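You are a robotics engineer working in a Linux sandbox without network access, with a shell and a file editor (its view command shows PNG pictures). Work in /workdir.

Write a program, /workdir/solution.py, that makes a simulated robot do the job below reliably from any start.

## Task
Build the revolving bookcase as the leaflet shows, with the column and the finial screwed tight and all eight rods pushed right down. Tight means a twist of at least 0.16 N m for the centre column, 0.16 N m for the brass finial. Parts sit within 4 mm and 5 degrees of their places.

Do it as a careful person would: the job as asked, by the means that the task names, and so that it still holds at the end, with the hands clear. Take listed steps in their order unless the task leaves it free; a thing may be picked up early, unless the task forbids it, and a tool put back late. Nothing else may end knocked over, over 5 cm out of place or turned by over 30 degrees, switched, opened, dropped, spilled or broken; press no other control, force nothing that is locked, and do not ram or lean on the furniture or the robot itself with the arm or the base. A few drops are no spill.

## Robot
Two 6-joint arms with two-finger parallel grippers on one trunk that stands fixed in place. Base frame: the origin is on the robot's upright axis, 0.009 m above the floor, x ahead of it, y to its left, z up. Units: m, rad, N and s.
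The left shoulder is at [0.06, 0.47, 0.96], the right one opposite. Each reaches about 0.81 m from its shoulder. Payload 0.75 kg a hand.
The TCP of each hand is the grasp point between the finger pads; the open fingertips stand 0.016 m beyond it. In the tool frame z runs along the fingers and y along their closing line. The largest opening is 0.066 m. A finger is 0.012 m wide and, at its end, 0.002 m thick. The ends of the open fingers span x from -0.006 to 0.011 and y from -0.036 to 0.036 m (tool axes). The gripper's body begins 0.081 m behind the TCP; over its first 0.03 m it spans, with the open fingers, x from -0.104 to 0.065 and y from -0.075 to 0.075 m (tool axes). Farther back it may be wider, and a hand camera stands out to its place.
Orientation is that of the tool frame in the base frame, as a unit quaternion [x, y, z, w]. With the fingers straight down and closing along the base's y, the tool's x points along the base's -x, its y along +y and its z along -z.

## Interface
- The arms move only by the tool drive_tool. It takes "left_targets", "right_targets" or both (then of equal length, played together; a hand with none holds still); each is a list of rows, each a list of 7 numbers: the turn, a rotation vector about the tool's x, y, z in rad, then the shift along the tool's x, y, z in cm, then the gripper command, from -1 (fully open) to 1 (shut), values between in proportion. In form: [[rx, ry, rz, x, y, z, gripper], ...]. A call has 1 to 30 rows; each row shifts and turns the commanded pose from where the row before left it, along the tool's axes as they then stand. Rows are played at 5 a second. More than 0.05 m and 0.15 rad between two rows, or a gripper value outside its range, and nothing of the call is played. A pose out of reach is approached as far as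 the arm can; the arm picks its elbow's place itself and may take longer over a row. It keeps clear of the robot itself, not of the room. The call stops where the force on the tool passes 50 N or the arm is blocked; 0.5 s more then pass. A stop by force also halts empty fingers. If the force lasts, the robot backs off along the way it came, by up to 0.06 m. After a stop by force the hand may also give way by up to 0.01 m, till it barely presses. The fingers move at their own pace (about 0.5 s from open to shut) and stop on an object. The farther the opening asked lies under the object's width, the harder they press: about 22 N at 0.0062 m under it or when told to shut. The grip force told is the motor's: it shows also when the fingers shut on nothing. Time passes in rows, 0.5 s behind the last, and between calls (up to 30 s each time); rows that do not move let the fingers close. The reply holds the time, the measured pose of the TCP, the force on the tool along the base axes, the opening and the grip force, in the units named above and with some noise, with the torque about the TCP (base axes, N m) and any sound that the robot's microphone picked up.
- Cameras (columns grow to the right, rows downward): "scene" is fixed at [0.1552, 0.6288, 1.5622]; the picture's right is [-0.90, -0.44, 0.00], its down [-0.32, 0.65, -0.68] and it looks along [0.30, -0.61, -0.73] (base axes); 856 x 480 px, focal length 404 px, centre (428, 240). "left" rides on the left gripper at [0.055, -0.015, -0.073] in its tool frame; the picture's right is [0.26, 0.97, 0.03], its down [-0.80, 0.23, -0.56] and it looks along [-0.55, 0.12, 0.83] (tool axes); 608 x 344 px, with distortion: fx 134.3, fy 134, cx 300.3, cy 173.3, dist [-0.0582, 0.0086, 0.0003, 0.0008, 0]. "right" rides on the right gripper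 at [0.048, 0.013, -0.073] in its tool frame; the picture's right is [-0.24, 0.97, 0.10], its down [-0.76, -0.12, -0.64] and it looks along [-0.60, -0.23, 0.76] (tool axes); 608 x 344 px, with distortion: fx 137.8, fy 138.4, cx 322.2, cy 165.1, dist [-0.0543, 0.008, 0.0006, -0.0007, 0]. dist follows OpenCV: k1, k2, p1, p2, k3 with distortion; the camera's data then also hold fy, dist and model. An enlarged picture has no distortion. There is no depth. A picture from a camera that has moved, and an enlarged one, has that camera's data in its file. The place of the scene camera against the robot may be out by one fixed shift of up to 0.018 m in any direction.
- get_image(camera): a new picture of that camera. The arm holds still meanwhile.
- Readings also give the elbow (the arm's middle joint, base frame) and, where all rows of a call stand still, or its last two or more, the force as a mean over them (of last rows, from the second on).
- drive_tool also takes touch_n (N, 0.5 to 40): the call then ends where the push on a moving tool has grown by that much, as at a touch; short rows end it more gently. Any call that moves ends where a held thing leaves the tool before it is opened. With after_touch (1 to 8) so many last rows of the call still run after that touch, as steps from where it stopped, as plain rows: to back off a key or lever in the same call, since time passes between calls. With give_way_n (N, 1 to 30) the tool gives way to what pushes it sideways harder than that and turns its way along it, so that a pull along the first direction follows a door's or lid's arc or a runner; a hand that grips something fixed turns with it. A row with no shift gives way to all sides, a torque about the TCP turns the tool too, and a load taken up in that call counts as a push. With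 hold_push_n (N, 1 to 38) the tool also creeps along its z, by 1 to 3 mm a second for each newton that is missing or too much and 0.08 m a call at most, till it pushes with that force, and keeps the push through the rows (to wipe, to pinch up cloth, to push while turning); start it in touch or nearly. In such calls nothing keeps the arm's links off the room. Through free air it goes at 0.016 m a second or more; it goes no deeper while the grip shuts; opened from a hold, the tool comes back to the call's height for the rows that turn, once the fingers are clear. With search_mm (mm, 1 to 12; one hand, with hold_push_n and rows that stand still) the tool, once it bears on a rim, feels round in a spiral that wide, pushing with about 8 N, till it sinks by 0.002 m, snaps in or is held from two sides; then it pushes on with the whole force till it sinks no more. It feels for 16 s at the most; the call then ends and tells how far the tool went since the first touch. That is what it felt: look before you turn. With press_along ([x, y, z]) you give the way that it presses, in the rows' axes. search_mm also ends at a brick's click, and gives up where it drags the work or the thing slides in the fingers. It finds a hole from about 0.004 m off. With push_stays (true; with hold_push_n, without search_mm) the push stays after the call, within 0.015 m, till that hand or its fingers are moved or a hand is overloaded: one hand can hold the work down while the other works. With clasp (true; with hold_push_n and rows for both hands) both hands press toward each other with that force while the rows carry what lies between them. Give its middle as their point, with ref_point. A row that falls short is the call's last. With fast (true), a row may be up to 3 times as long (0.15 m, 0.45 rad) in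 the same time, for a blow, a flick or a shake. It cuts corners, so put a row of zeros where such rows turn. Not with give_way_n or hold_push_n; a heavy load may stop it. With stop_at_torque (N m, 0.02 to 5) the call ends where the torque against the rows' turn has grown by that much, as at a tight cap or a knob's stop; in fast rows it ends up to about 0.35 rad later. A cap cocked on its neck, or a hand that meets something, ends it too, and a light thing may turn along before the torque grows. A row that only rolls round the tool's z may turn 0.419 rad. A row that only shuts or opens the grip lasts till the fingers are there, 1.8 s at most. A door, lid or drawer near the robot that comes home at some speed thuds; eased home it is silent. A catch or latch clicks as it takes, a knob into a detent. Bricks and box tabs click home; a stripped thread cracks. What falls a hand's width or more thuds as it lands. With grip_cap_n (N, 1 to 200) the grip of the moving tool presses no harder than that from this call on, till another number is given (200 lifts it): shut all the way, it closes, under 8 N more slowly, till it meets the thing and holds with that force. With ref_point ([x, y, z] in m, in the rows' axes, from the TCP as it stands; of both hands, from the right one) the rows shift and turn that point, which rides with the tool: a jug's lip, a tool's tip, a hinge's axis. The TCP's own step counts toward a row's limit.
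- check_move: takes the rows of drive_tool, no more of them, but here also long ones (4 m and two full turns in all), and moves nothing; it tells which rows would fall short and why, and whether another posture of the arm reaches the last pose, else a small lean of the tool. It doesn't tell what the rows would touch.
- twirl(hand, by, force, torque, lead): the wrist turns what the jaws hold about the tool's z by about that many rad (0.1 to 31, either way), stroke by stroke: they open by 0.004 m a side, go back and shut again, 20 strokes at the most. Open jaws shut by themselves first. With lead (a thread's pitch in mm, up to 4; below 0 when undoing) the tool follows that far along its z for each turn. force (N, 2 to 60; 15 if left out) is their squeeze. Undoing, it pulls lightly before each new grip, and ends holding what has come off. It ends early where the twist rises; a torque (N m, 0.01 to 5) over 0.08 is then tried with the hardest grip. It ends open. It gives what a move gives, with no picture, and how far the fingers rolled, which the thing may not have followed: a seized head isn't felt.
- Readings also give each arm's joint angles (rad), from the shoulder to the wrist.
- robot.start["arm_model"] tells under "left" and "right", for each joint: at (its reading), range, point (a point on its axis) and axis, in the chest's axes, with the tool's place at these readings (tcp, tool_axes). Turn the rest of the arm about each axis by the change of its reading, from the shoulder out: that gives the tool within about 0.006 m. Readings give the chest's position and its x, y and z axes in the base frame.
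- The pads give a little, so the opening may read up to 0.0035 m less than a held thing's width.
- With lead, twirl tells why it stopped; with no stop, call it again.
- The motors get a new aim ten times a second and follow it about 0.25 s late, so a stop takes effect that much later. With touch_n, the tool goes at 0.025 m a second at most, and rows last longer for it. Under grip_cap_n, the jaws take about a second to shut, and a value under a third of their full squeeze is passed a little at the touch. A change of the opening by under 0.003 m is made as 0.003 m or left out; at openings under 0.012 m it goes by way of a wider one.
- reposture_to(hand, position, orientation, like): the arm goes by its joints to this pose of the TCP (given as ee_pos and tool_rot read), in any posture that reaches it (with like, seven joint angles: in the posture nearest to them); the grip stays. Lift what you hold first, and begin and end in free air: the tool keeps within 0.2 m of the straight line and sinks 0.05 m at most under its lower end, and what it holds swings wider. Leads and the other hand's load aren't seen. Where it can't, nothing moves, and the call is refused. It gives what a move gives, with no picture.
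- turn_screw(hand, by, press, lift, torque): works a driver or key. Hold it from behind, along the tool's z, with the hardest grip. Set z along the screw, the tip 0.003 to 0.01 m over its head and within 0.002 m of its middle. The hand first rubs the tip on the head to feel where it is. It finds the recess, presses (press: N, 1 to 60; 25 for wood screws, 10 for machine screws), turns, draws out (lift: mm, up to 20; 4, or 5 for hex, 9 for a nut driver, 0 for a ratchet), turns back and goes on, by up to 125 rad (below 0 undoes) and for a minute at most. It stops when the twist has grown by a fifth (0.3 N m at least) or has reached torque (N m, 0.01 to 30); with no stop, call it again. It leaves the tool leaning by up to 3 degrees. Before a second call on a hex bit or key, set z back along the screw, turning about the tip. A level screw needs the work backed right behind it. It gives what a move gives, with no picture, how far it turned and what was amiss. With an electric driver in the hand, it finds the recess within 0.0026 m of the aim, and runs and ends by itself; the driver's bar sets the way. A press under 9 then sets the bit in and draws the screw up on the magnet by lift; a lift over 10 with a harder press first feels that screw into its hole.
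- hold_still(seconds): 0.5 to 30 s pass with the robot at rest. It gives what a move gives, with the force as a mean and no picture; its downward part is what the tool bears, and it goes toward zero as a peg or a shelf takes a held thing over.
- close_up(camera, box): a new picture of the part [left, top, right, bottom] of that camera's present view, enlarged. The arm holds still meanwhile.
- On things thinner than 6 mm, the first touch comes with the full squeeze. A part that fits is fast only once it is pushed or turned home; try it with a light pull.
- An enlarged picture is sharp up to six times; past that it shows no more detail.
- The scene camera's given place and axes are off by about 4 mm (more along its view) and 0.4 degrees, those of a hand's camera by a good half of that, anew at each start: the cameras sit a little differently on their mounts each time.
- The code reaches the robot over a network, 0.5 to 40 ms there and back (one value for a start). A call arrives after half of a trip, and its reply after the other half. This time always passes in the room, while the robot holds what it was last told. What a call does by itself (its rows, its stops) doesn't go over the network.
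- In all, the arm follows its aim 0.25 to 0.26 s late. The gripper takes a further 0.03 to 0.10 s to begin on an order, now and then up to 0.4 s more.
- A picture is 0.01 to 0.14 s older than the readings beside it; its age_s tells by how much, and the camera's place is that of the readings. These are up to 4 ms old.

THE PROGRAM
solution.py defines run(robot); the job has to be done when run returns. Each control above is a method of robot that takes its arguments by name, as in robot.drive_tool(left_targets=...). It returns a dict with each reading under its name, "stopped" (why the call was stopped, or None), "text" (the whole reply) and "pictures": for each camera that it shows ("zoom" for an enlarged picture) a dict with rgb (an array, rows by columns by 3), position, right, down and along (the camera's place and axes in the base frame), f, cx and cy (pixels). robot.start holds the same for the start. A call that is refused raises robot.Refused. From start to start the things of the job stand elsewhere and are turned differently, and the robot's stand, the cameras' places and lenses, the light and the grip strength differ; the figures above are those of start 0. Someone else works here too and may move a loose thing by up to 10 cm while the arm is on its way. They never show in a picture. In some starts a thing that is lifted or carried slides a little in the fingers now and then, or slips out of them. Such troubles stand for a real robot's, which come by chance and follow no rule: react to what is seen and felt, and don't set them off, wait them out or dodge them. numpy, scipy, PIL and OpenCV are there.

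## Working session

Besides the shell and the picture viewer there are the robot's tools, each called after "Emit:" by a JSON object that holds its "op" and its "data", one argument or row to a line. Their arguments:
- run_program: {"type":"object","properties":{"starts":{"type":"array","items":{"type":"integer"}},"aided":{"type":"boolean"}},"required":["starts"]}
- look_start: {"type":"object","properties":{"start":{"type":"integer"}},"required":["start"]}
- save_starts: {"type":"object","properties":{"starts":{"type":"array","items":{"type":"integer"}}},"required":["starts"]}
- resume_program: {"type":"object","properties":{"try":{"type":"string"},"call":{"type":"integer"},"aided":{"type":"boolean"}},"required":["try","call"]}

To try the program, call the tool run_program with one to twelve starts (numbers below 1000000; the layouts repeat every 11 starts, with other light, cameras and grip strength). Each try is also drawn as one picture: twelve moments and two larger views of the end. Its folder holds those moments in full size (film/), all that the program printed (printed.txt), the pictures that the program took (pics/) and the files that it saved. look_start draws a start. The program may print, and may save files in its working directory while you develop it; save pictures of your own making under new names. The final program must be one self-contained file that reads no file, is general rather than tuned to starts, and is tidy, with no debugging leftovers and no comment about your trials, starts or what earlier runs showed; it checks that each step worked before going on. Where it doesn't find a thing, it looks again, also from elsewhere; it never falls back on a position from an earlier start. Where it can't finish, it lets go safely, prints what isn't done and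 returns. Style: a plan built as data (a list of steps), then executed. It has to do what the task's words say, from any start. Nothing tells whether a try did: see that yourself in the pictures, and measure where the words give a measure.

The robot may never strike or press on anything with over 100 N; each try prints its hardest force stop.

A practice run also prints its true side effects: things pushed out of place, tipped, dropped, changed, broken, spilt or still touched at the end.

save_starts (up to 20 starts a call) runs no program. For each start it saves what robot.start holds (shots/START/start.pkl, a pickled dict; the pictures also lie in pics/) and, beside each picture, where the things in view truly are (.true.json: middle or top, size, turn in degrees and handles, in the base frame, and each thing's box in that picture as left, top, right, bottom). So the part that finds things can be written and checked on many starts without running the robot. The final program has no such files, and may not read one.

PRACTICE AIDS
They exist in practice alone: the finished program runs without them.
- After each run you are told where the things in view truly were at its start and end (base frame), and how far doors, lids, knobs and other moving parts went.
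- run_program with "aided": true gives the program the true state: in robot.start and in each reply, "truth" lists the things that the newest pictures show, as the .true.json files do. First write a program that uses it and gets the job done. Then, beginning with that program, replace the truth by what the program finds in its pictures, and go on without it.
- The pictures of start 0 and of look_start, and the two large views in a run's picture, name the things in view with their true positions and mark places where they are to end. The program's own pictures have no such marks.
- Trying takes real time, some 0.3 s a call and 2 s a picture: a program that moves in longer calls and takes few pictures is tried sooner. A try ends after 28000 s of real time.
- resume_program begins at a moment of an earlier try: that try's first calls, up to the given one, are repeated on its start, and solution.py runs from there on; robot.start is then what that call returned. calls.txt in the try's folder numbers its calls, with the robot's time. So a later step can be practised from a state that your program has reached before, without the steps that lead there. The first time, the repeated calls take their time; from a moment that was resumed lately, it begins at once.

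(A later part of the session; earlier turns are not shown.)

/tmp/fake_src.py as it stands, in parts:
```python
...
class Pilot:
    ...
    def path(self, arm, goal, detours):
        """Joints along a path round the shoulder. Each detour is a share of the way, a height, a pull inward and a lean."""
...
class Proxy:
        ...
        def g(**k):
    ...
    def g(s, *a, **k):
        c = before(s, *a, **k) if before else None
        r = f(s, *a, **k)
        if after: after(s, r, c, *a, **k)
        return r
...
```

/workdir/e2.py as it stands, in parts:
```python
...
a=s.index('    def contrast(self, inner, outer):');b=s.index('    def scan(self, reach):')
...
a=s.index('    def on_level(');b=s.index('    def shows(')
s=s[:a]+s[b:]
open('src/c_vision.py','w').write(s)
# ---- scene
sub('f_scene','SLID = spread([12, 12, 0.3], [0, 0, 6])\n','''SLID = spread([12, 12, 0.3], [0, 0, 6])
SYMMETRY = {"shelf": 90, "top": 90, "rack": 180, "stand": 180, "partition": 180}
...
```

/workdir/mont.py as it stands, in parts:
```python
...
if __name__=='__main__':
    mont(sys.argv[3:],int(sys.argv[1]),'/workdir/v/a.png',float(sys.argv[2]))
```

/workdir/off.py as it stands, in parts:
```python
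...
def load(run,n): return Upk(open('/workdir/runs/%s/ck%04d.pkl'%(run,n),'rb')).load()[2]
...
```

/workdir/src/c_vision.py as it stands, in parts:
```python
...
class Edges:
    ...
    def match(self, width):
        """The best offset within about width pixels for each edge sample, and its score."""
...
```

Emit:
{"op": "run_program", "data": {
  "starts": [1029,1030,1031,1032,1033,1034,1035,1036,1037,1038,1039,1040]
}}

```text
start 1029: the program ran to its end; ended at 2740 s after 1959 calls; force stops 0; side effects: none; picture: runs/055_start1029/film.png
truly, at the start (base frame, m): bookcase foot middle [0.507, 0.05, 0.781], turned -171.0 degrees; bearing ring middle [0.337, 0.05, 0.743], turned -158.0 degrees; grooved shelf middle [0.323, 0.388, 0.758], turned -88.0 degrees; partition middle [0.51, 0.408, 0.822], turned -87.0 degrees; partition middle [0.556, 0.411, 0.822], turned -87.0 degrees; partition middle [0.518, 0.273, 0.822], turned -87.0 degrees; partition middle [0.564, 0.276, 0.822], turned -87.0 degrees; top board middle [0.34, -0.238, 0.752], turned 93.0 degrees; gallery rod middle [0.493, -0.136, 0.835], turned -91.0 degrees; gallery rod middle [0.538, -0.137, 0.835], turned -91.0 degrees; gallery rod middle [0.492, -0.184, 0.835], turned -91.0 degrees; gallery rod middle [0.537, -0.185, 0.835], turned -91.0 degrees; gallery rod middle [0.491, -0.232, 0.835], turned -91.0 degrees; gallery rod middle [0.536, -0.233, 0.835], turned -91.0 degrees; gallery rod middle [0.49, -0.28, 0.835], turned -91.0 degrees; gallery rod middle [0.535, -0.281, 0.835], turned -91.0 degrees
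truly, at the end (base frame, m): bookcase foot middle [0.34, 0.031, 0.781], turned -170.0 degrees; bearing ring middle [0.34, 0.031, 0.768], turned 28.0 degrees; grooved shelf middle [0.34, 0.031, 0.793], turned 157.0 degrees; partition middle [0.39, 0.036, 0.859], turned 157.0 degrees; partition middle [0.292, 0.025, 0.859], turned 157.0 degrees; partition middle [0.346, -0.018, 0.859], turned 67.0 degrees; partition middle [0.335, 0.08, 0.859], turned -113.0 degrees; top board middle [0.34, 0.031, 0.951], turned -23.0 degrees; gallery rod middle [0.354, -0.078, 0.873], turned 54.0 degrees; gallery rod middle [0.231, 0.018, 0.873], turned -23.0 degrees; gallery rod middle [0.449, 0.044, 0.873], turned 155.0 degrees; gallery rod middle [0.216, -0.019, 0.873], turned -11.0 degrees; gallery rod middle [0.291, 0.155, 0.873], turned -103.0 degrees; gallery rod middle [0.39, -0.093, 0.873], turned 80.0 degrees; gallery rod middle [0.327, 0.14, 0.873], turned -108.0 degrees; gallery rod middle [0.465, 0.08, 0.873], turned 168.0 degrees
The bookcase is built.

start 1030: the program ran to its end; ended at 3306 s after 2285 calls; force stops 0; side effects: none; picture: runs/055_start1030/film.png
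truly, at the start (base frame, m): bookcase foot middle [0.531, 0.0, 0.781], turned 80.0 degrees; bearing ring middle [0.268, -0.002, 0.74], turned 40.0 degrees; grooved shelf middle [0.357, 0.282, 0.755], turned -94.0 degrees; partition middle [0.525, 0.379, 0.825], turned -83.0 degrees; partition middle [0.575, 0.385, 0.825], turned -83.0 degrees; partition middle [0.544, 0.233, 0.825], turned -83.0 degrees; partition middle [0.594, 0.239, 0.825], turned -83.0 degrees; top board middle [0.298, -0.295, 0.749], turned -96.0 degrees; gallery rod middle [0.544, -0.232, 0.84], turned -99.0 degrees; gallery rod middle [0.592, -0.239, 0.84], turned -99.0 degrees; gallery rod middle [0.536, -0.284, 0.84], turned -99.0 degrees; gallery rod middle [0.584, -0.291, 0.84], turned -99.0 degrees; gallery rod middle [0.529, -0.336, 0.84], turned -99.0 degrees; gallery rod middle [0.576, -0.343, 0.84], turned -99.0 degrees; gallery rod middle [0.521, -0.387, 0.84], turned -99.0 degrees; gallery rod middle [0.568, -0.395, 0.84], turned -99.0 degrees
truly, at the end (base frame, m): bookcase foot middle [0.357, 0.05, 0.781], turned 82.0 degrees; bearing ring middle [0.357, 0.05, 0.767], turned -135.0 degrees; grooved shelf middle [0.357, 0.05, 0.793], turned -111.0 degrees; partition middle [0.304, 0.042, 0.865], turned -21.0 degrees; partition middle [0.349, 0.103, 0.865], turned -111.0 degrees; partition middle [0.41, 0.059, 0.865], turned 159.0 degrees; partition middle [0.365, -0.002, 0.865], turned 69.0 degrees; top board middle [0.357, 0.05, 0.965], turned -111.0 degrees; gallery rod middle [0.298, 0.183, 0.88], turned -96.0 degrees; gallery rod middle [0.224, -0.008, 0.88], turned -6.0 degrees; gallery rod middle [0.474, 0.069, 0.88], turned 139.0 degrees; gallery rod middle [0.239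, 0.032, 0.88], turned -139.0 degrees; gallery rod middle [0.416, -0.082, 0.88], turned 81.0 degrees; gallery rod middle [0.339, 0.168, 0.88], turned -115.0 degrees; gallery rod middle [0.376, -0.067, 0.88], turned 50.0 degrees; gallery rod middle [0.49, 0.109, 0.88], turned -168.0 degrees
rod 7 pushed down: stopped in row 30 (right hand): the held thing left the tool; the commanded pose is now the measured one
The bookcase is built.

start 1031: the program ran to its end; ended at 3320 s after 2214 calls; force stops 0; side effects: none; picture: runs/055_start1031/film.png
truly, at the start (base frame, m): bookcase foot middle [0.536, -0.029, 0.784], turned -30.0 degrees; bearing ring middle [0.336, -0.144, 0.745], turned -148.0 degrees; grooved shelf middle [0.346, 0.267, 0.76], turned -90.0 degrees; partition middle [0.523, 0.365, 0.826], turned -88.0 degrees; partition middle [0.571, 0.366, 0.826], turned -88.0 degrees; partition middle [0.527, 0.225, 0.826], turned -88.0 degrees; partition middle [0.575, 0.226, 0.826], turned -88.0 degrees; top board middle [0.328, -0.32, 0.754], turned -86.0 degrees; gallery rod middle [0.498, -0.233, 0.84], turned -77.0 degrees; gallery rod middle [0.543, -0.223, 0.84], turned -77.0 degrees; gallery rod middle [0.509, -0.282, 0.84], turned -77.0 degrees; gallery rod middle [0.554, -0.272, 0.84], turned -77.0 degrees; gallery rod middle [0.52, -0.331, 0.84], turned -77.0 degrees; gallery rod middle [0.565, -0.321, 0.84], turned -77.0 degrees; gallery rod middle [0.531, -0.379, 0.84], turned -77.0 degrees; gallery rod middle [0.576, -0.369, 0.84], turned -77.0 degrees
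truly, at the end (base frame, m): bookcase foot middle [0.346, 0.047, 0.784], turned -37.0 degrees; bearing ring middle [0.346, 0.047, 0.771], turned -77.0 degrees; grooved shelf middle [0.346, 0.047, 0.796], turned -22.0 degrees; partition middle [0.353, -0.003, 0.864], turned 68.0 degrees; partition middle [0.296, 0.04, 0.864], turned -22.0 degrees; partition middle [0.339, 0.098, 0.864], turned -112.0 degrees; partition middle [0.397, 0.054, 0.864], turned 158.0 degrees; top board middle [0.346, 0.047, 0.96], turned 158.0 degrees; gallery rod middle [0.474, 0.102, 0.879], turned -167.0 degrees; gallery rod middle [0.218, -0.006, 0.879], turned 11.0 degrees; gallery rod middle [0.459, 0.064, 0.879], turned 170.0 degrees; gallery rod middle [0.234, 0.031, 0.879], turned -8.0 degrees; gallery rod middle [0.362, -0.065, 0.879], turned 80.0 degrees; gallery rod middle [0.292, 0.175, 0.879], turned -100.0 degrees; gallery rod middle [0.4, -0.08, 0.879], turned 99.0 degrees; gallery rod middle [0.33, 0.16, 0.879], turned -99.0 degrees
make room: stopped in row 16 (left hand): the held thing left the tool; the commanded pose is now the measured one
rod 8 pushed down: stopped in row 15 (right hand): the held thing left the tool; the commanded pose is now the measured one
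finial screwed tight: the finial has slipped
The bookcase is built.

start 1032: the program ran to its end; ended at 3142 s after 2127 calls; force stops 0; side effects: none; picture: runs/055_start1032/film.png
truly, at the start (base frame, m): bookcase foot middle [0.522, -0.014, 0.775], turned 5.0 degrees; bearing ring middle [0.36, 0.01, 0.736], turned 110.0 degrees; grooved shelf middle [0.405, 0.334, 0.751], turned -94.0 degrees; partition middle [0.566, 0.34, 0.817], turned -85.0 degrees; partition middle [0.613, 0.344, 0.817], turned -85.0 degrees; partition middle [0.577, 0.203, 0.817], turned -85.0 degrees; partition middle [0.624, 0.207, 0.817], turned -85.0 degrees; top board middle [0.383, -0.316, 0.745], turned 88.0 degrees; gallery rod middle [0.546, -0.178, 0.83], turned -91.0 degrees; gallery rod middle [0.591, -0.182, 0.83], turned -91.0 degrees; gallery rod middle [0.545, -0.227, 0.83], turned -91.0 degrees; gallery rod middle [0.59, -0.228, 0.83], turned -91.0 degrees; gallery rod middle [0.544, -0.276, 0.83], turned -91.0 degrees; gallery rod middle [0.589, -0.277, 0.83], turned -91.0 degrees; gallery rod middle [0.543, -0.325, 0.83], turned -91.0 degrees; gallery rod middle [0.588, -0.326, 0.83], turned -91.0 degrees
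truly, at the end (base frame, m): bookcase foot middle [0.346, 0.04, 0.775], turned -20.0 degrees; bearing ring middle [0.346, 0.04, 0.762], turned 76.0 degrees; grooved shelf middle [0.346, 0.039, 0.787], turned -72.0 degrees; partition middle [0.312, 0.002, 0.854], turned 18.0 degrees; partition middle [0.309, 0.073, 0.854], turned -72.0 degrees; partition middle [0.38, 0.077, 0.854], turned -162.0 degrees; partition middle [0.383, 0.005, 0.854], turned 108.0 degrees; top board middle [0.345, 0.04, 0.948], turned 18.0 degrees; gallery rod middle [0.224, 0.102, 0.869], turned -59.0 degrees; gallery rod middle [0.283, -0.082, 0.869], turned 30.0 degrees; gallery rod middle [0.42, 0.123, 0.869], turned -165.0 degrees; gallery rod middle [0.271, -0.043, 0.869], turned 17.0 degrees; gallery rod middle [0.429, -0.035, 0.869], turned 121.0 degrees; gallery rod middle [0.263, 0.114, 0.869], turned -54.0 degrees; gallery rod middle [0.467, -0.022, 0.869], turned 140.0 degrees; gallery rod middle [0.408, 0.161, 0.869], turned -128.0 degrees
The bookcase is built.

start 1033: the program ran to its end; ended at 3126 s after 2126 calls; force stops 0; side effects: none; picture: runs/055_start1033/film.png
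truly, at the start (base frame, m): bookcase foot middle [0.534, -0.046, 0.774], turned 46.0 degrees; bearing ring middle [0.254, 0.04, 0.735], turned 62.0 degrees; grooved shelf middle [0.373, 0.274, 0.75], turned -76.0 degrees; partition middle [0.563, 0.374, 0.816], turned -93.0 degrees; partition middle [0.61, 0.372, 0.816], turned -93.0 degrees; partition middle [0.556, 0.236, 0.816], turned -93.0 degrees; partition middle [0.604, 0.233, 0.816], turned -93.0 degrees; top board middle [0.366, -0.375, 0.744], turned -101.0 degrees; gallery rod middle [0.539, -0.246, 0.83], turned -85.0 degrees; gallery rod middle [0.585, -0.243, 0.83], turned -85.0 degrees; gallery rod middle [0.543, -0.296, 0.83], turned -85.0 degrees; gallery rod middle [0.589, -0.292, 0.83], turned -85.0 degrees; gallery rod middle [0.547, -0.345, 0.83], turned -85.0 degrees; gallery rod middle [0.593, -0.342, 0.83], turned -85.0 degrees; gallery rod middle [0.552, -0.395, 0.83], turned -85.0 degrees; gallery rod middle [0.597, -0.391, 0.83], turned -85.0 degrees
truly, at the end (base frame, m): bookcase foot middle [0.34, 0.04, 0.774], turned 41.0 degrees; bearing ring middle [0.34, 0.041, 0.761], turned 61.0 degrees; grooved shelf middle [0.341, 0.041, 0.786], turned -72.0 degrees; partition middle [0.303, 0.075, 0.854], turned -72.0 degrees; partition middle [0.379, 0.007, 0.854], turned -72.0 degrees; partition middle [0.375, 0.079, 0.854], turned -162.0 degrees; partition middle [0.307, 0.003, 0.854], turned 18.0 degrees; top board middle [0.34, 0.041, 0.949], turned 18.0 degrees; gallery rod middle [0.415, 0.125, 0.868], turned -139.0 degrees; gallery rod middle [0.266, -0.044, 0.868], turned 28.0 degrees; gallery rod middle [0.402, 0.164, 0.868], turned -147.0 degrees; gallery rod middle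 [0.279, -0.082, 0.868], turned 30.0 degrees; gallery rod middle [0.256, 0.116, 0.868], turned -56.0 degrees; gallery rod middle [0.425, -0.033, 0.868], turned 125.0 degrees; gallery rod middle [0.217, 0.103, 0.868], turned -43.0 degrees; gallery rod middle [0.464, -0.021, 0.868], turned 124.0 degrees
The bookcase is built.

start 1034: the program ran to its end; ended at 3016 s after 2143 calls; force stops 0; side effects: none; picture: runs/055_start1034/film.png
truly, at the start (base frame, m): bookcase foot middle [0.53, -0.109, 0.774], turned 161.0 degrees; bearing ring middle [0.274, -0.015, 0.735], turned -139.0 degrees; grooved shelf middle [0.351, 0.274, 0.75], turned -85.0 degrees; partition middle [0.539, 0.309, 0.815], turned -80.0 degrees; partition middle [0.585, 0.318, 0.815], turned -80.0 degrees; partition middle [0.563, 0.175, 0.815], turned -80.0 degrees; partition middle [0.609, 0.183, 0.815], turned -80.0 degrees; top board middle [0.333, -0.352, 0.744], turned -92.0 degrees; gallery rod middle [0.514, -0.269, 0.828], turned -77.0 degrees; gallery rod middle [0.558, -0.259, 0.828], turned -77.0 degrees; gallery rod middle [0.525, -0.316, 0.828], turned -77.0 degrees; gallery rod middle [0.569, -0.306, 0.828], turned -77.0 degrees; gallery rod middle [0.537, -0.364, 0.828], turned -77.0 degrees; gallery rod middle [0.58, -0.354, 0.828], turned -77.0 degrees; gallery rod middle [0.548, -0.412, 0.828], turned -77.0 degrees; gallery rod middle [0.591, -0.401, 0.828], turned -77.0 degrees
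truly, at the end (base frame, m): bookcase foot middle [0.347, 0.05, 0.774], turned 155.0 degrees; bearing ring middle [0.347, 0.05, 0.761], turned -143.0 degrees; grooved shelf middle [0.347, 0.05, 0.785], turned 154.0 degrees; partition middle [0.397, 0.053, 0.852], turned 154.0 degrees; partition middle [0.35, 0.001, 0.852], turned 63.0 degrees; partition middle [0.297, 0.048, 0.852], turned -26.0 degrees; partition middle [0.344, 0.101, 0.852], turned -116.0 degrees; top board middle [0.347, 0.05, 0.945], turned 63.0 degrees; gallery rod middle [0.458, 0.058, 0.866], turned 172.0 degrees; gallery rod middle [0.237, 0.044, 0.866], turned -10.0 degrees; gallery rod middle [0.304, 0.178, 0.866], turned -84.0 degrees; gallery rod middle [0.354, -0.06, 0.866], turned 80.0 degrees; gallery rod middle [0.34, 0.161, 0.866], turned -82.0 degrees; gallery rod middle [0.39, -0.077, 0.866], turned 158.0 degrees; gallery rod middle [0.475, 0.093, 0.866], turned -148.0 degrees; gallery rod middle [0.219, 0.008, 0.866], turned 33.0 degrees
ring on the spindle: a pose is out of reach
ring on the spindle: stopped in row 6 (left hand): the held thing left the tool; the commanded pose is now the measured one
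The bookcase is built.

start 1035: the program ran to its end; ended at 2886 s after 1926 calls; force stops 0; side effects: none; picture: runs/055_start1035/film.png
truly, at the start (base frame, m): bookcase foot middle [0.453, 0.025, 0.782], turned -102.0 degrees; bearing ring middle [0.293, 0.059, 0.741], turned -9.0 degrees; grooved shelf middle [0.358, 0.34, 0.757], turned -86.0 degrees; partition middle [0.512, 0.407, 0.827], turned -87.0 degrees; partition middle [0.562, 0.41, 0.827], turned -87.0 degrees; partition middle [0.52, 0.26, 0.827], turned -87.0 degrees; partition middle [0.57, 0.263, 0.827], turned -87.0 degrees; top board middle [0.408, -0.282, 0.751], turned 16.0 degrees; gallery rod middle [0.578, -0.121, 0.841], turned -93.0 degrees; gallery rod middle [0.626, -0.123, 0.841], turned -93.0 degrees; gallery rod middle [0.575, -0.173, 0.841], turned -93.0 degrees; gallery rod middle [0.623, -0.176, 0.841], turned -93.0 degrees; gallery rod middle [0.572, -0.226, 0.841], turned -93.0 degrees; gallery rod middle [0.621, -0.228, 0.841], turned -93.0 degrees; gallery rod middle [0.57, -0.279, 0.841], turned -93.0 degrees; gallery rod middle [0.618, -0.281, 0.841], turned -93.0 degrees
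truly, at the end (base frame, m): bookcase foot middle [0.351, 0.054, 0.782], turned -102.0 degrees; bearing ring middle [0.351, 0.055, 0.768], turned -101.0 degrees; grooved shelf middle [0.352, 0.054, 0.795], turned 72.0 degrees; partition middle [0.341, 0.107, 0.867], turned -108.0 degrees; partition middle [0.404, 0.065, 0.867], turned 162.0 degrees; partition middle [0.362, 0.001, 0.867], turned 72.0 degrees; partition middle [0.298, 0.044, 0.867], turned -18.0 degrees; top board middle [0.351, 0.055, 0.967], turned -108.0 degrees; gallery rod middle [0.286, 0.185, 0.882], turned -93.0 degrees; gallery rod middle [0.221, -0.01, 0.882], turned -4.0 degrees; gallery rod middle [0.482, 0.12, 0.882], turned 179.0 degrees; gallery rod middle [0.234, 0.031, 0.882], turned -18.0 degrees; gallery rod middle [0.375, -0.063, 0.882], turned 64.0 degrees; gallery rod middle [0.327, 0.171, 0.882], turned -116.0 degrees; gallery rod middle [0.416, -0.076, 0.882], turned 88.0 degrees; gallery rod middle [0.468, 0.079, 0.882], turned 175.0 degrees
make room: the finial is not where it was
The bookcase is built.

start 1036: the program ran to its end; ended at 3329 s after 2269 calls; force stops 0; side effects: none; picture: runs/055_start1036/film.png
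truly, at the start (base frame, m): bookcase foot middle [0.545, -0.105, 0.776], turned -130.0 degrees; bearing ring middle [0.424, -0.283, 0.738], turned 14.0 degrees; grooved shelf middle [0.413, 0.197, 0.752], turned -99.0 degrees; partition middle [0.605, 0.239, 0.817], turned -84.0 degrees; partition middle [0.652, 0.244, 0.817], turned -84.0 degrees; partition middle [0.62, 0.104, 0.817], turned -84.0 degrees; partition middle [0.666, 0.109, 0.817], turned -84.0 degrees; top board middle [0.395, -0.455, 0.746], turned -93.0 degrees; gallery rod middle [0.573, -0.29, 0.83], turned -98.0 degrees; gallery rod middle [0.617, -0.297, 0.83], turned -98.0 degrees; gallery rod middle [0.566, -0.339, 0.83], turned -98.0 degrees; gallery rod middle [0.61, -0.345, 0.83], turned -98.0 degrees; gallery rod middle [0.559, -0.387, 0.83], turned -98.0 degrees; gallery rod middle [0.603, -0.393, 0.83], turned -98.0 degrees; gallery rod middle [0.552, -0.435, 0.83], turned -98.0 degrees; gallery rod middle [0.596, -0.441, 0.83], turned -98.0 degrees
truly, at the end (base frame, m): bookcase foot middle [0.342, 0.031, 0.776], turned -133.0 degrees; bearing ring middle [0.341, 0.031, 0.763], turned -57.0 degrees; grooved shelf middle [0.342, 0.03, 0.787], turned -142.0 degrees; partition middle [0.296, 0.05, 0.854], turned -52.0 degrees; partition middle [0.361, 0.077, 0.854], turned -142.0 degrees; partition middle [0.388, 0.012, 0.854], turned 128.0 degrees; partition middle [0.324, -0.016, 0.854], turned 38.0 degrees; top board middle [0.341, 0.03, 0.946], turned -142.0 degrees; gallery rod middle [0.24, 0.071, 0.868], turned -57.0 degrees; gallery rod middle [0.326, -0.103, 0.868], turned 51.0 degrees; gallery rod middle [0.382, 0.133, 0.868], turned -153.0 degrees; gallery rod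 middle [0.301, -0.073, 0.868], turned 38.0 degrees; gallery rod middle [0.444, -0.011, 0.868], turned 119.0 degrees; gallery rod middle [0.208, 0.046, 0.868], turned -39.0 degrees; gallery rod middle [0.475, 0.014, 0.868], turned 142.0 degrees; gallery rod middle [0.358, 0.164, 0.868], turned -130.0 degrees
column screwed tight: stopped in row 11 (left hand): the held thing left the tool; the commanded pose is now the measured one
The bookcase is built.

start 1037: the program ran to its end; ended at 3071 s after 2109 calls; force stops 0; side effects: none; picture: runs/055_start1037/film.png
truly, at the start (base frame, m): bookcase foot middle [0.435, -0.101, 0.78], turned 0.0 degrees; bearing ring middle [0.492, 0.032, 0.743], turned -14.0 degrees; grooved shelf middle [0.357, 0.253, 0.757], turned -86.0 degrees; partition middle [0.509, 0.299, 0.819], turned -69.0 degrees; partition middle [0.551, 0.315, 0.819], turned -69.0 degrees; partition middle [0.555, 0.177, 0.819], turned -69.0 degrees; partition middle [0.597, 0.193, 0.819], turned -69.0 degrees; top board middle [0.379, -0.384, 0.751], turned -161.0 degrees; gallery rod middle [0.531, -0.262, 0.832], turned -81.0 degrees; gallery rod middle [0.574, -0.256, 0.832], turned -81.0 degrees; gallery rod middle [0.538, -0.309, 0.832], turned -81.0 degrees; gallery rod middle [0.581, -0.302, 0.832], turned -81.0 degrees; gallery rod middle [0.545, -0.355, 0.832], turned -81.0 degrees; gallery rod middle [0.588, -0.348, 0.832], turned -81.0 degrees; gallery rod middle [0.552, -0.401, 0.832], turned -81.0 degrees; gallery rod middle [0.595, -0.395, 0.832], turned -81.0 degrees
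truly, at the end (base frame, m): bookcase foot middle [0.34, 0.032, 0.78], turned -7.0 degrees; bearing ring middle [0.34, 0.033, 0.767], turned 143.0 degrees; grooved shelf middle [0.34, 0.033, 0.791], turned 38.0 degrees; partition middle [0.384, 0.015, 0.855], turned 128.0 degrees; partition middle [0.322, -0.012, 0.855], turned -142.0 degrees; partition middle [0.296, 0.051, 0.855], turned 128.0 degrees; partition middle [0.359, 0.077, 0.855], turned -142.0 degrees; top board middle [0.34, 0.032, 0.945], turned -52.0 degrees; gallery rod middle [0.469, 0.016, 0.869], turned 161.0 degrees; gallery rod middle [0.211, 0.05, 0.869], turned -21.0 degrees; gallery rod middle [0.38, 0.131, 0.869], turned -143.0 degrees; gallery rod middle [0.3, -0.066, 0.869], turned 37.0 degrees; gallery rod middle [0.357, 0.162, 0.869], turned -130.0 degrees; gallery rod middle [0.323, -0.096, 0.869], turned 50.0 degrees; gallery rod middle [0.242, 0.073, 0.869], turned -55.0 degrees; gallery rod middle [0.439, -0.008, 0.869], turned 131.0 degrees
The bookcase is built.

start 1038: the program ran to its end; ended at 3498 s after 2232 calls; force stops 0; side effects: none; picture: runs/055_start1038/film.png
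truly, at the start (base frame, m): bookcase foot middle [0.551, 0.019, 0.786], turned 8.0 degrees; bearing ring middle [0.343, 0.182, 0.748], turned -100.0 degrees; grooved shelf middle [0.418, 0.331, 0.763], turned -96.0 degrees; partition middle [0.608, 0.433, 0.826], turned -94.0 degrees; partition middle [0.653, 0.429, 0.826], turned -94.0 degrees; partition middle [0.597, 0.299, 0.826], turned -94.0 degrees; partition middle [0.643, 0.296, 0.826], turned -94.0 degrees; top board middle [0.356, -0.248, 0.757], turned -176.0 degrees; gallery rod middle [0.534, -0.215, 0.839], turned -93.0 degrees; gallery rod middle [0.577, -0.217, 0.839], turned -93.0 degrees; gallery rod middle [0.531, -0.262, 0.839], turned -93.0 degrees; gallery rod middle [0.575, -0.265, 0.839], turned -93.0 degrees; gallery rod middle [0.528, -0.31, 0.839], turned -93.0 degrees; gallery rod middle [0.572, -0.312, 0.839], turned -93.0 degrees; gallery rod middle [0.526, -0.358, 0.839], turned -93.0 degrees; gallery rod middle [0.57, -0.36, 0.839], turned -93.0 degrees
truly, at the end (base frame, m): bookcase foot middle [0.339, 0.041, 0.786], turned 3.0 degrees; bearing ring middle [0.339, 0.041, 0.773], turned 28.0 degrees; grooved shelf middle [0.339, 0.041, 0.797], turned 155.0 degrees; partition middle [0.335, 0.089, 0.862], turned -115.0 degrees; partition middle [0.344, -0.008, 0.862], turned 65.0 degrees; partition middle [0.388, 0.045, 0.862], turned 155.0 degrees; partition middle [0.29, 0.036, 0.862], turned -25.0 degrees; top board middle [0.339, 0.041, 0.954], turned 156.0 degrees; gallery rod middle [0.463, 0.088, 0.877], turned 166.0 degrees; gallery rod middle [0.293, 0.166, 0.877], turned -102.0 degrees; gallery rod middle [0.349, -0.067, 0.877], turned 60.0 degrees; gallery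 rod middle [0.328, 0.149, 0.877], turned -111.0 degrees; gallery rod middle [0.231, 0.03, 0.877], turned -18.0 degrees; gallery rod middle [0.446, 0.052, 0.877], turned 150.0 degrees; gallery rod middle [0.215, -0.005, 0.877], turned -7.0 degrees; gallery rod middle [0.385, -0.083, 0.877], turned 77.0 degrees
column screwed tight: stopped in row 12 (left hand): the held thing left the tool; the commanded pose is now the measured one
The bookcase is built.

start 1039: the program ran to its end; ended at 3407 s after 2359 calls; force stops 0; side effects: none; picture: runs/055_start1039/film.png
truly, at the start (base frame, m): bookcase foot middle [0.541, -0.154, 0.789], turned -99.0 degrees; bearing ring middle [0.383, -0.139, 0.751], turned -19.0 degrees; grooved shelf middle [0.367, 0.204, 0.766], turned -79.0 degrees; partition middle [0.597, 0.195, 0.83], turned -109.0 degrees; partition middle [0.641, 0.18, 0.83], turned -109.0 degrees; partition middle [0.553, 0.068, 0.83], turned -109.0 degrees; partition middle [0.597, 0.053, 0.83], turned -109.0 degrees; top board middle [0.391, -0.406, 0.76], turned -84.0 degrees; gallery rod middle [0.558, -0.291, 0.843], turned -96.0 degrees; gallery rod middle [0.602, -0.296, 0.843], turned -96.0 degrees; gallery rod middle [0.556, -0.338, 0.843], turned -96.0 degrees; gallery rod middle [0.597, -0.345, 0.843], turned -96.0 degrees; gallery rod middle [0.551, -0.389, 0.843], turned -96.0 degrees; gallery rod middle [0.592, -0.392, 0.843], turned -96.0 degrees; gallery rod middle [0.546, -0.434, 0.843], turned -96.0 degrees; gallery rod middle [0.588, -0.438, 0.843], turned -96.0 degrees
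truly, at the end (base frame, m): bookcase foot middle [0.347, 0.029, 0.789], turned -106.0 degrees; bearing ring middle [0.347, 0.029, 0.776], turned 25.0 degrees; grooved shelf middle [0.347, 0.03, 0.8], turned -61.0 degrees; partition middle [0.389, 0.004, 0.866], turned 119.0 degrees; partition middle [0.305, 0.055, 0.866], turned -61.0 degrees; partition middle [0.321, -0.013, 0.866], turned 29.0 degrees; partition middle [0.372, 0.072, 0.866], turned 29.0 degrees; top board middle [0.347, 0.03, 0.959], turned 119.0 degrees; gallery rod middle [0.31, -0.099, 0.881], turned 41.0 degrees; gallery rod middle [0.253, 0.086, 0.881], turned -66.0 degrees; gallery rod middle [0.476, -0.008, 0.881], turned 135.0 degrees; gallery rod middle [0.219, 0.067, 0.881], turned -48.0 degrees; gallery rod middle [0.384, 0.158, 0.881], turned -130.0 degrees; gallery rod middle [0.291, -0.064, 0.881], turned 29.0 degrees; gallery rod middle [0.404, 0.123, 0.881], turned -152.0 degrees; gallery rod middle [0.441, -0.027, 0.881], turned 121.0 degrees
shelf on the spindle: the shelf is not where it was
partition 4 in its groove: the partition is not where it was
The bookcase is built.

start 1040: the program ran to its end; ended at 2886 s after 1982 calls; force stops 1, the hardest at 50 N; side effects: none; picture: runs/055_start1040/film.png
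truly, at the start (base frame, m): bookcase foot middle [0.507, 0.05, 0.781], turned -171.0 degrees; bearing ring middle [0.337, 0.05, 0.743], turned -158.0 degrees; grooved shelf middle [0.323, 0.388, 0.758], turned -88.0 degrees; partition middle [0.51, 0.408, 0.822], turned -87.0 degrees; partition middle [0.556, 0.411, 0.822], turned -87.0 degrees; partition middle [0.518, 0.273, 0.822], turned -87.0 degrees; partition middle [0.564, 0.276, 0.822], turned -87.0 degrees; top board middle [0.34, -0.238, 0.752], turned 93.0 degrees; gallery rod middle [0.493, -0.136, 0.835], turned -91.0 degrees; gallery rod middle [0.538, -0.137, 0.835], turned -91.0 degrees; gallery rod middle [0.492, -0.184, 0.835], turned -91.0 degrees; gallery rod middle [0.537, -0.185, 0.835], turned -91.0 degrees; gallery rod middle [0.491, -0.232, 0.835], turned -91.0 degrees; gallery rod middle [0.536, -0.233, 0.835], turned -91.0 degrees; gallery rod middle [0.49, -0.28, 0.835], turned -91.0 degrees; gallery rod middle [0.535, -0.281, 0.835], turned -91.0 degrees
truly, at the end (base frame, m): bookcase foot middle [0.333, 0.039, 0.781], turned -171.0 degrees; bearing ring middle [0.333, 0.039, 0.768], turned -108.0 degrees; grooved shelf middle [0.333, 0.039, 0.793], turned -112.0 degrees; partition middle [0.285, 0.031, 0.859], turned -22.0 degrees; partition middle [0.326, 0.088, 0.859], turned -111.0 degrees; partition middle [0.383, 0.046, 0.859], turned -22.0 degrees; partition middle [0.34, -0.011, 0.859], turned 68.0 degrees; top board middle [0.333, 0.039, 0.951], turned 158.0 degrees; gallery rod middle [0.281, 0.162, 0.873], turned -111.0 degrees; gallery rod middle [0.21, -0.014, 0.873], turned -6.0 degrees; gallery rod middle [0.456, 0.092, 0.873], turned 174.0 degrees; gallery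 rod middle [0.225, 0.023, 0.873], turned -22.0 degrees; gallery rod middle [0.349, -0.07, 0.873], turned 64.0 degrees; gallery rod middle [0.317, 0.147, 0.873], turned -116.0 degrees; gallery rod middle [0.386, -0.084, 0.873], turned 80.0 degrees; gallery rod middle [0.442, 0.055, 0.873], turned 154.0 degrees
make room: the column is not where it was
shelf on the spindle: stopped in row 2 (left hand): the force on the tool passed its limit at 50 N (the readings are from after the stop); the commanded pose is now the measured one
The bookcase is built.
```

```bash
cd /workdir; cmp solution.py runs/055_start1040/solution.py && echo same; ls runs/055_start1040/film; python3 -c "
from PIL import Image;import glob
print(Image.open('runs/055_start1040/film.png').size,[Image.open(f).size for f in sorted(glob.glob('runs/055_start1040/film/*'))[-3:]])"; grep -n -i "stop\|force" runs/055_start1040/calls.txt | head; ls runs/055_start1040/pics | wc -l
```

```text
same
00_0s.png
01_52s.png
02_146s.png
03_270s.png
04_418s.png
05_643s.png
06_985s.png
07_1222s.png
08_1504s.png
09_1858s.png
10_2539s.png
11_2886s.png
(1280, 1000) [(640, 400), (640, 400), (640, 400)]
1736
```

View /workdir/runs/055_start1040/film.png

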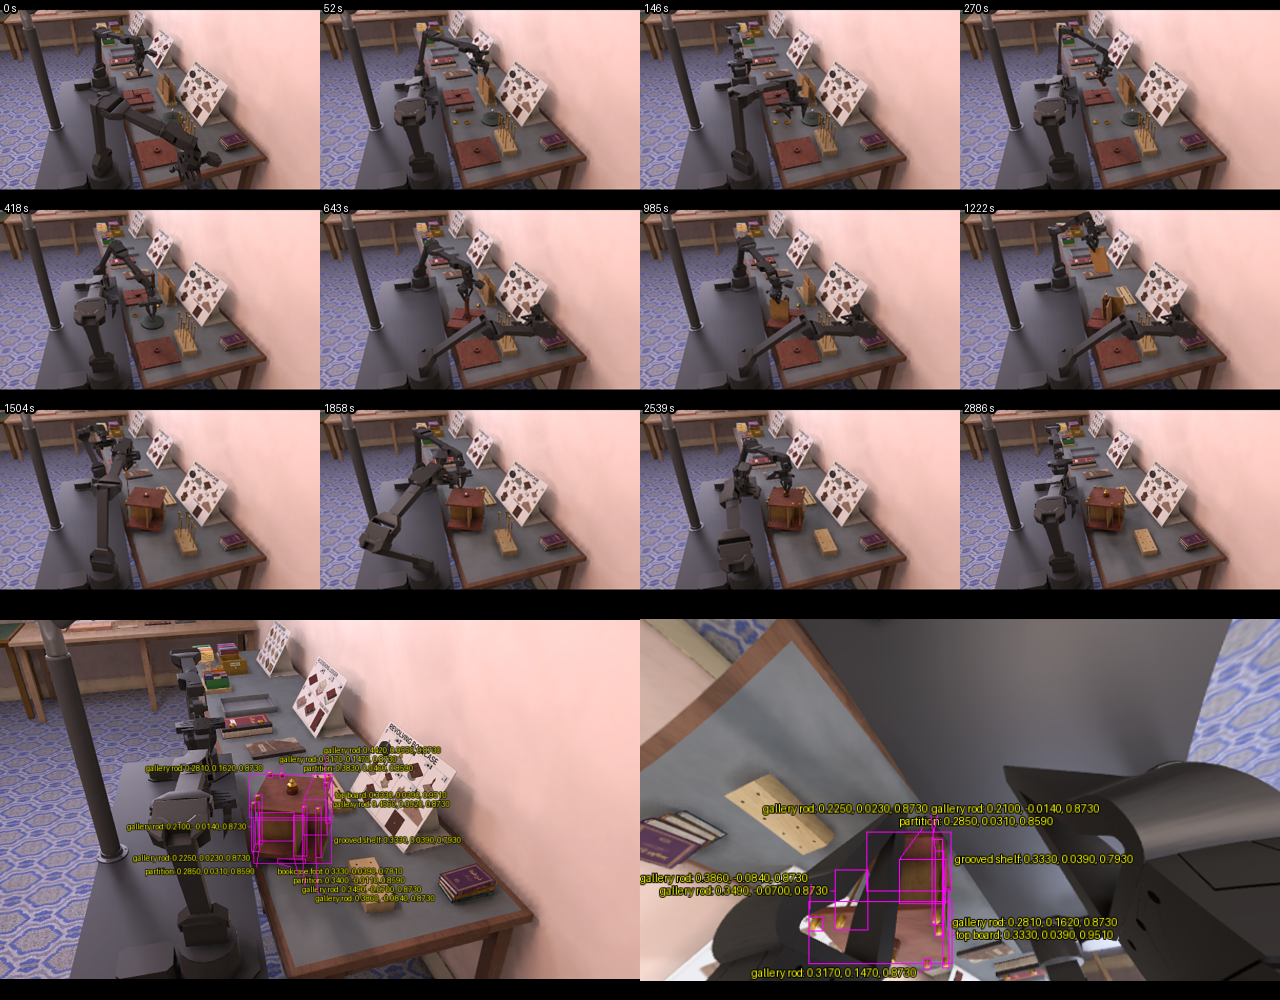

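```bash
cd /workdir && ls runs/055_start1040/pics | sort -n | tail -6; cat > /tmp/fin.py <<'E'
import glob,json,cv2,numpy as np,re,os
T=[]
for d in sorted(glob.glob('/workdir/runs/055_start*')):
    js=sorted(glob.glob(d+'/pics/*.json'),key=lambda f:int(re.match(r'\d+',os.path.basename(f))[0]))
    for j in js[::-1]:
        c=json.load(open(j))
        if c['position'][2]>1.4: break
    f=[g for g in glob.glob(j[:-5]+'.*') if not g.endswith('json')][0]
    im=cv2.imread(f);h,w=im.shape[:2]
    im=cv2.resize(im[:,w//2-int(h*.6):w//2+int(h*.6)],(432,360),interpolation=cv2.INTER_AREA)
    cv2.putText(im,d[-4:]+' '+os.path.basename(f),(4,18),0,.55,(0,255,255),2);T.append(im)
cv2.imwrite('/workdir/v/a.png',np.vstack([np.hstack(T[i:i+4]) for i in (0,4,8)]))
E
timeout 200 python3 /tmp/fin.py
```

```text
2050_zoom.json
2050_zoom.png
2051_zoom.json
2051_zoom.png
2052_zoom.json
2052_zoom.png
```

View /workdir/v/a.png

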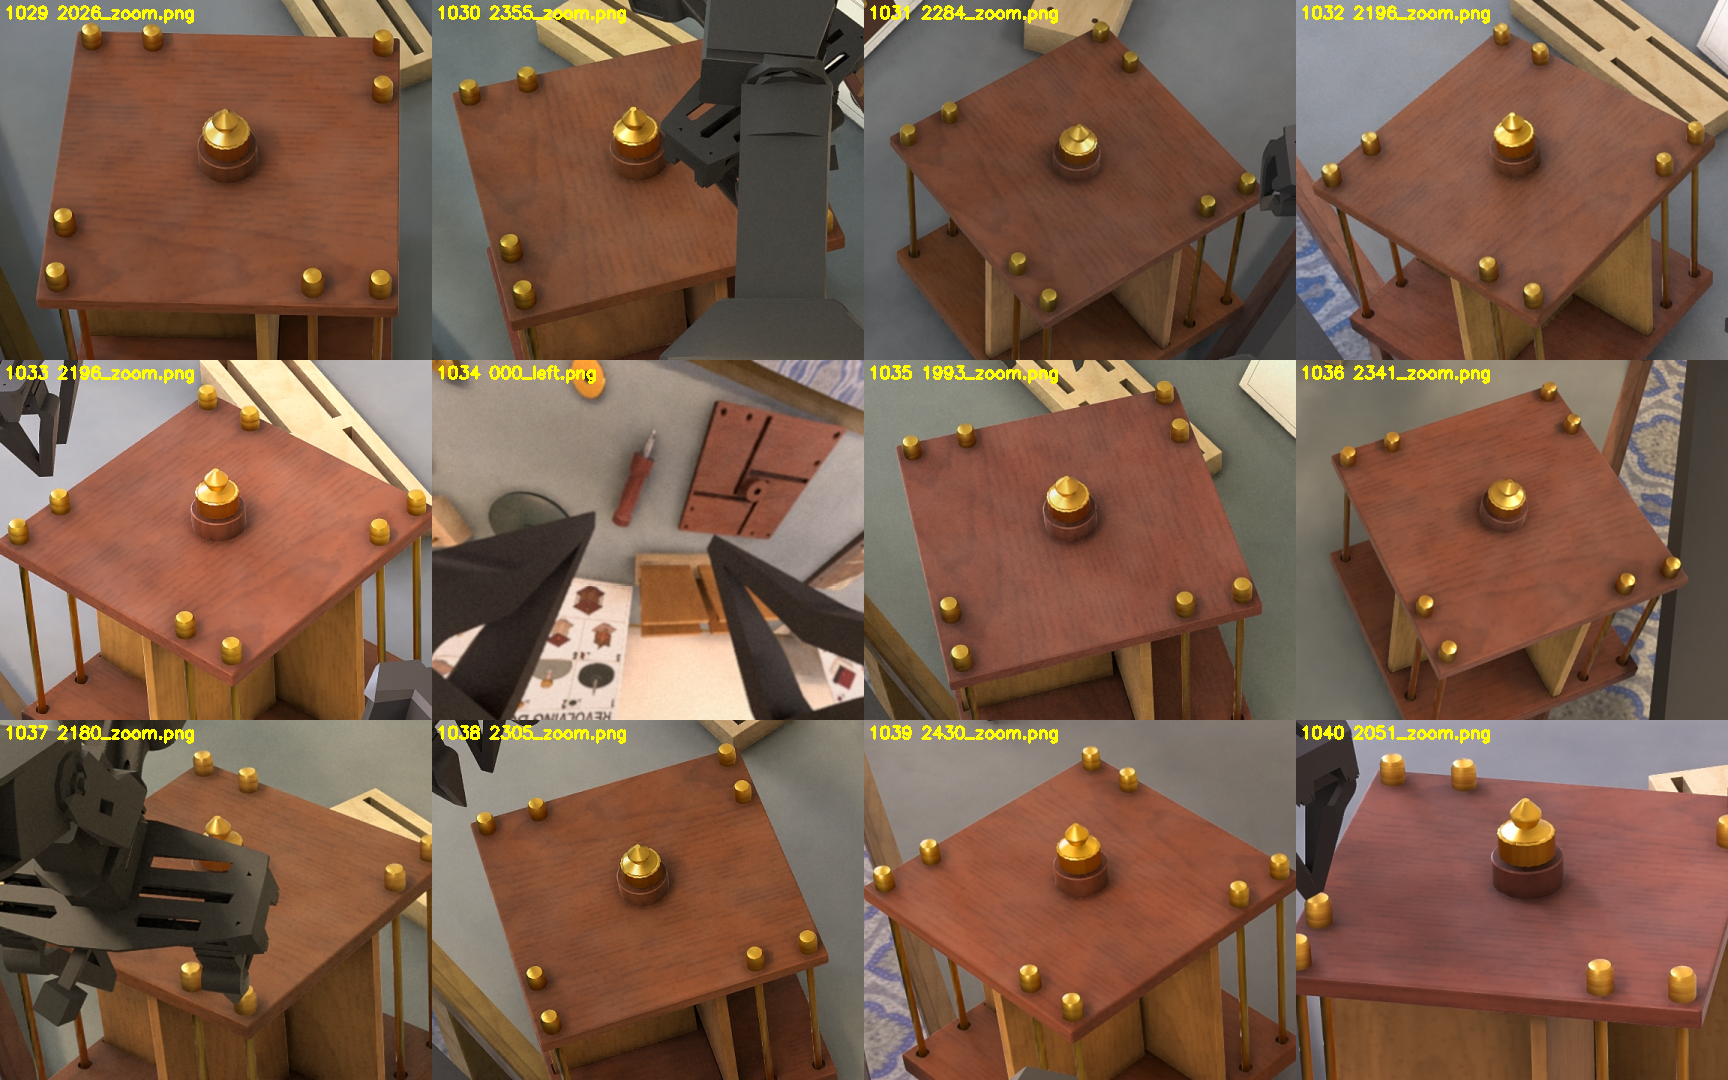

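```bash
cd /workdir && cat > /tmp/fin2.py <<'E'
import glob,json,cv2,numpy as np,re,os
T=[]
for s in (1030,1034,1037):
    d='/workdir/runs/055_start%d'%s
    ps=sorted(glob.glob(d+'/pics/*.png'),key=lambda f:int(re.match(r'\d+',os.path.basename(f))[0]))
    row=[]
    for f in (ps[-5],ps[-2] if s==1034 else ps[-1],sorted(glob.glob(d+'/film/*'))[-1]):
        im=cv2.resize(cv2.imread(f),(560,330),interpolation=cv2.INTER_AREA)
        cv2.putText(im,'%d %s'%(s,os.path.basename(f)),(4,18),0,.55,(0,255,255),2);row.append(im)
    T.append(np.hstack(row))
cv2.imwrite('/workdir/v/a.png',np.vstack(T))
E
timeout 200 python3 /tmp/fin2.py; awk '$2>470 && $2<660 {printf "%s:%s%s ", $1, $2, ($4=="drive_tool"?"d":"")}' runs/055_start1040/calls.txt; echo; ls runs/055_start1040/pics | grep png | sort -n | awk -F_ '$1>380 && $1<500 {printf "%s ", $1}'
```

```text
269:470.9d 270:472.2d 271:473.6d 272:475.3d 273:477.0d 274:479.1d 275:481.5d 276:483.2d 277:484.7d 278:486.2d 279:488.0d 280:489.7d 281:491.4d 282:492.8d 283:494.3d 284:495.6d 285:495.6 286:495.7 287:495.8 288:496.8d 289:498.3d 290:503.0d 291:503.1 292:503.1 293:503.3 294:509.9d 295:511.8d 296:511.9 297:513.6d 298:513.7 299:516.0d 300:516.1 301:517.5d 302:518.8d 303:520.3d 304:521.1d 305:522.0d 306:523.9d 307:524.0 308:524.0 309:524.2 310:524.2 311:530.9d 312:534.2d 313:534.3 314:534.3 315:534.4 316:534.5 317:534.6 318:534.7 319:536.5d 320:538.0d 321:538.0 322:538.0 323:538.1 324:538.2 325:538.3 326:538.4 327:539.8d 328:541.7d 329:543.5d 330:545.4d 331:547.7d 332:550.0d 333:551.8d 334:553.7d 335:555.6d 336:557.4d 337:559.3d 338:560.8d 339:562.1d 340:562.1 341:562.2 342:562.4 343:563.5d 344:565.0d 345:569.4d 346:569.4 347:569.4 348:569.7 349:576.4d 350:582.9d 351:583.8d 352:583.8 353:585.8d 354:585.8 355:588.8d 356:588.8 357:590.2d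 358:591.8d 359:596.5d 360:596.5 361:596.6 362:596.7 363:603.3d 364:608.8d 365:608.9 366:608.9 367:609.0 368:609.1 369:609.2 370:609.3 371:611.3d 372:612.8d 373:612.9 374:612.9 375:613.0 376:613.1 377:613.2 378:613.3 379:614.7d 380:616.0d 381:617.4d 382:618.7d 383:622.2d 384:624.1d 385:626.3d 386:628.0d 387:629.4d 388:629.4 389:629.5 390:629.6 391:633.2d 392:635.5d 393:637.8d 394:640.2d 395:642.6d 396:644.9d 397:647.2d 398:649.5d 399:651.9d 400:654.2d 401:656.5d 402:658.6d 
381 382 383 387 388 389 394 396 398 402 403 404 408 409 410 411 412 413 416 417 418 419 420 421 431 432 433 453 454 455 477 478 479 
```

View /workdir/v/a.png

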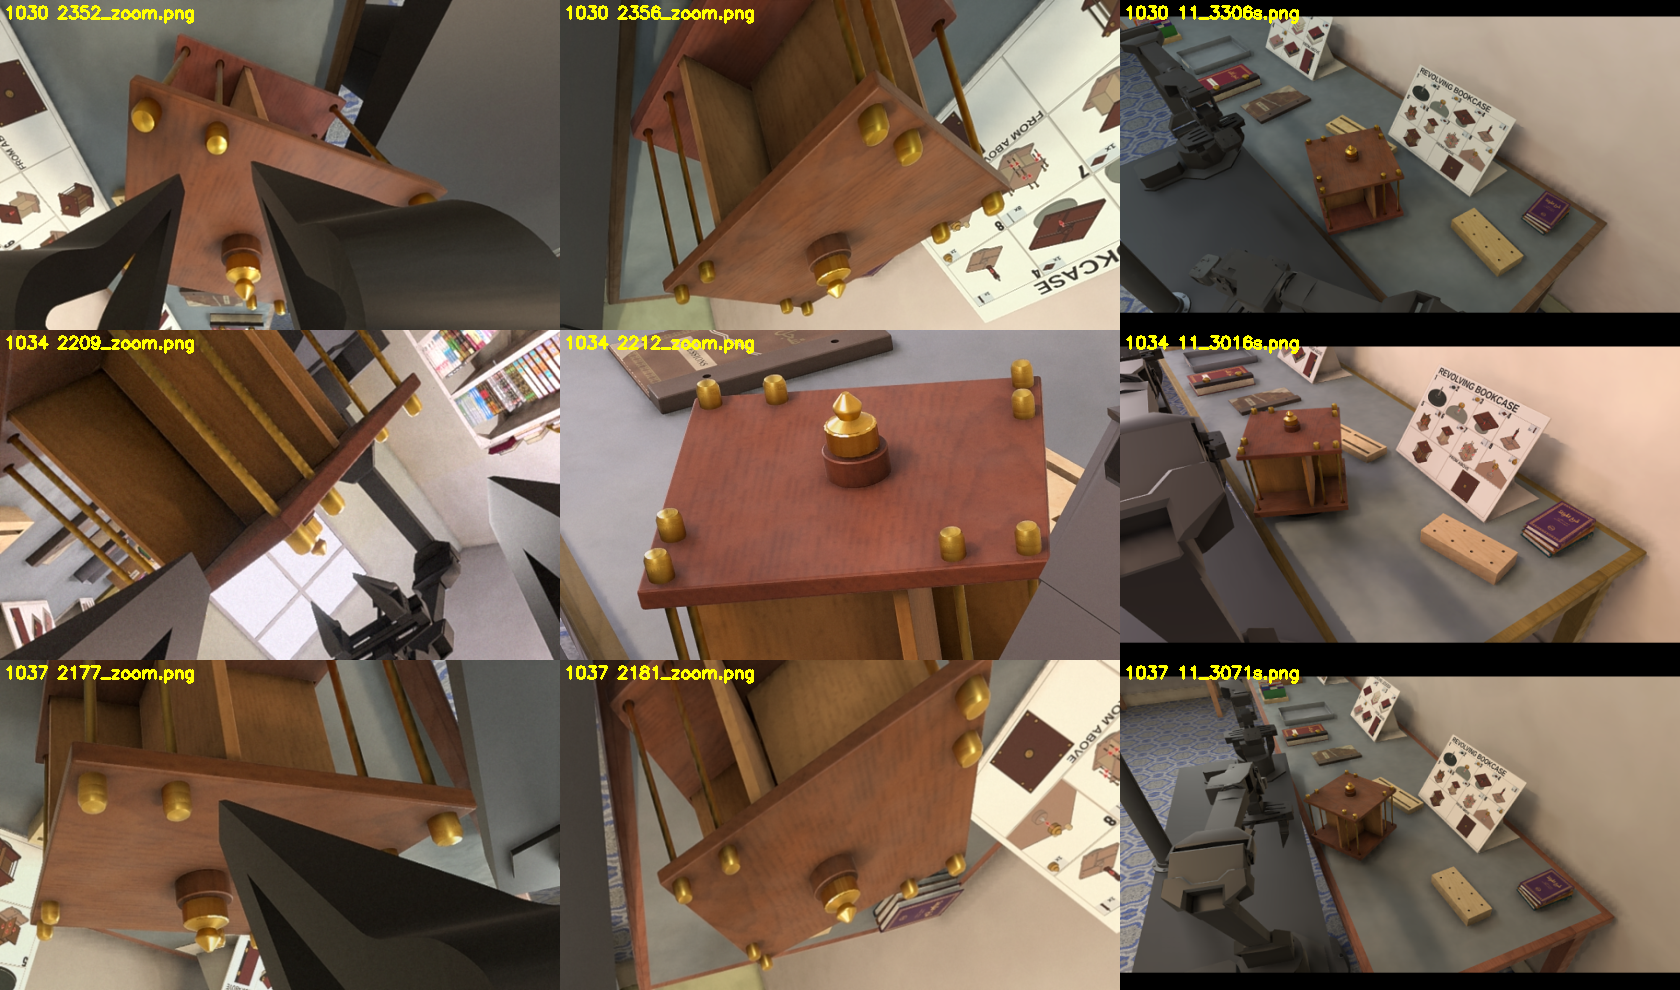

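```bash
cd /workdir && cat > /tmp/fin3.py <<'E'
import glob,cv2,numpy as np,re,os
d='/workdir/runs/055_start1040'
ps={int(re.match(r'\d+',os.path.basename(f))[0]):f for f in glob.glob(d+'/pics/*.png')}
print([n for n in sorted(ps) if 250<n<400])
ns=[n for n in sorted(ps) if 333<=n<=356][:12]
T=[]
for n in ns:
    im=cv2.resize(cv2.imread(ps[n]),(440,250),interpolation=cv2.INTER_AREA);cv2.putText(im,str(n),(4,18),0,.55,(0,255,255),2);T.append(im)
T+=[T[0]*0]*(12-len(T))
cv2.imwrite('/workdir/v/a.png',np.vstack([np.hstack(T[i:i+4]) for i in (0,4,8)]))
E
timeout 100 python3 /tmp/fin3.py
```

```text
[271, 276, 278, 280, 286, 287, 288, 290, 291, 292, 293, 294, 295, 299, 300, 301, 302, 303, 304, 324, 325, 326, 330, 331, 332, 335, 337, 339, 347, 348, 349, 350, 353, 354, 355, 356, 357, 358, 361, 362, 363, 364, 365, 366, 381, 382, 383, 387, 388, 389, 394, 396, 398]
```

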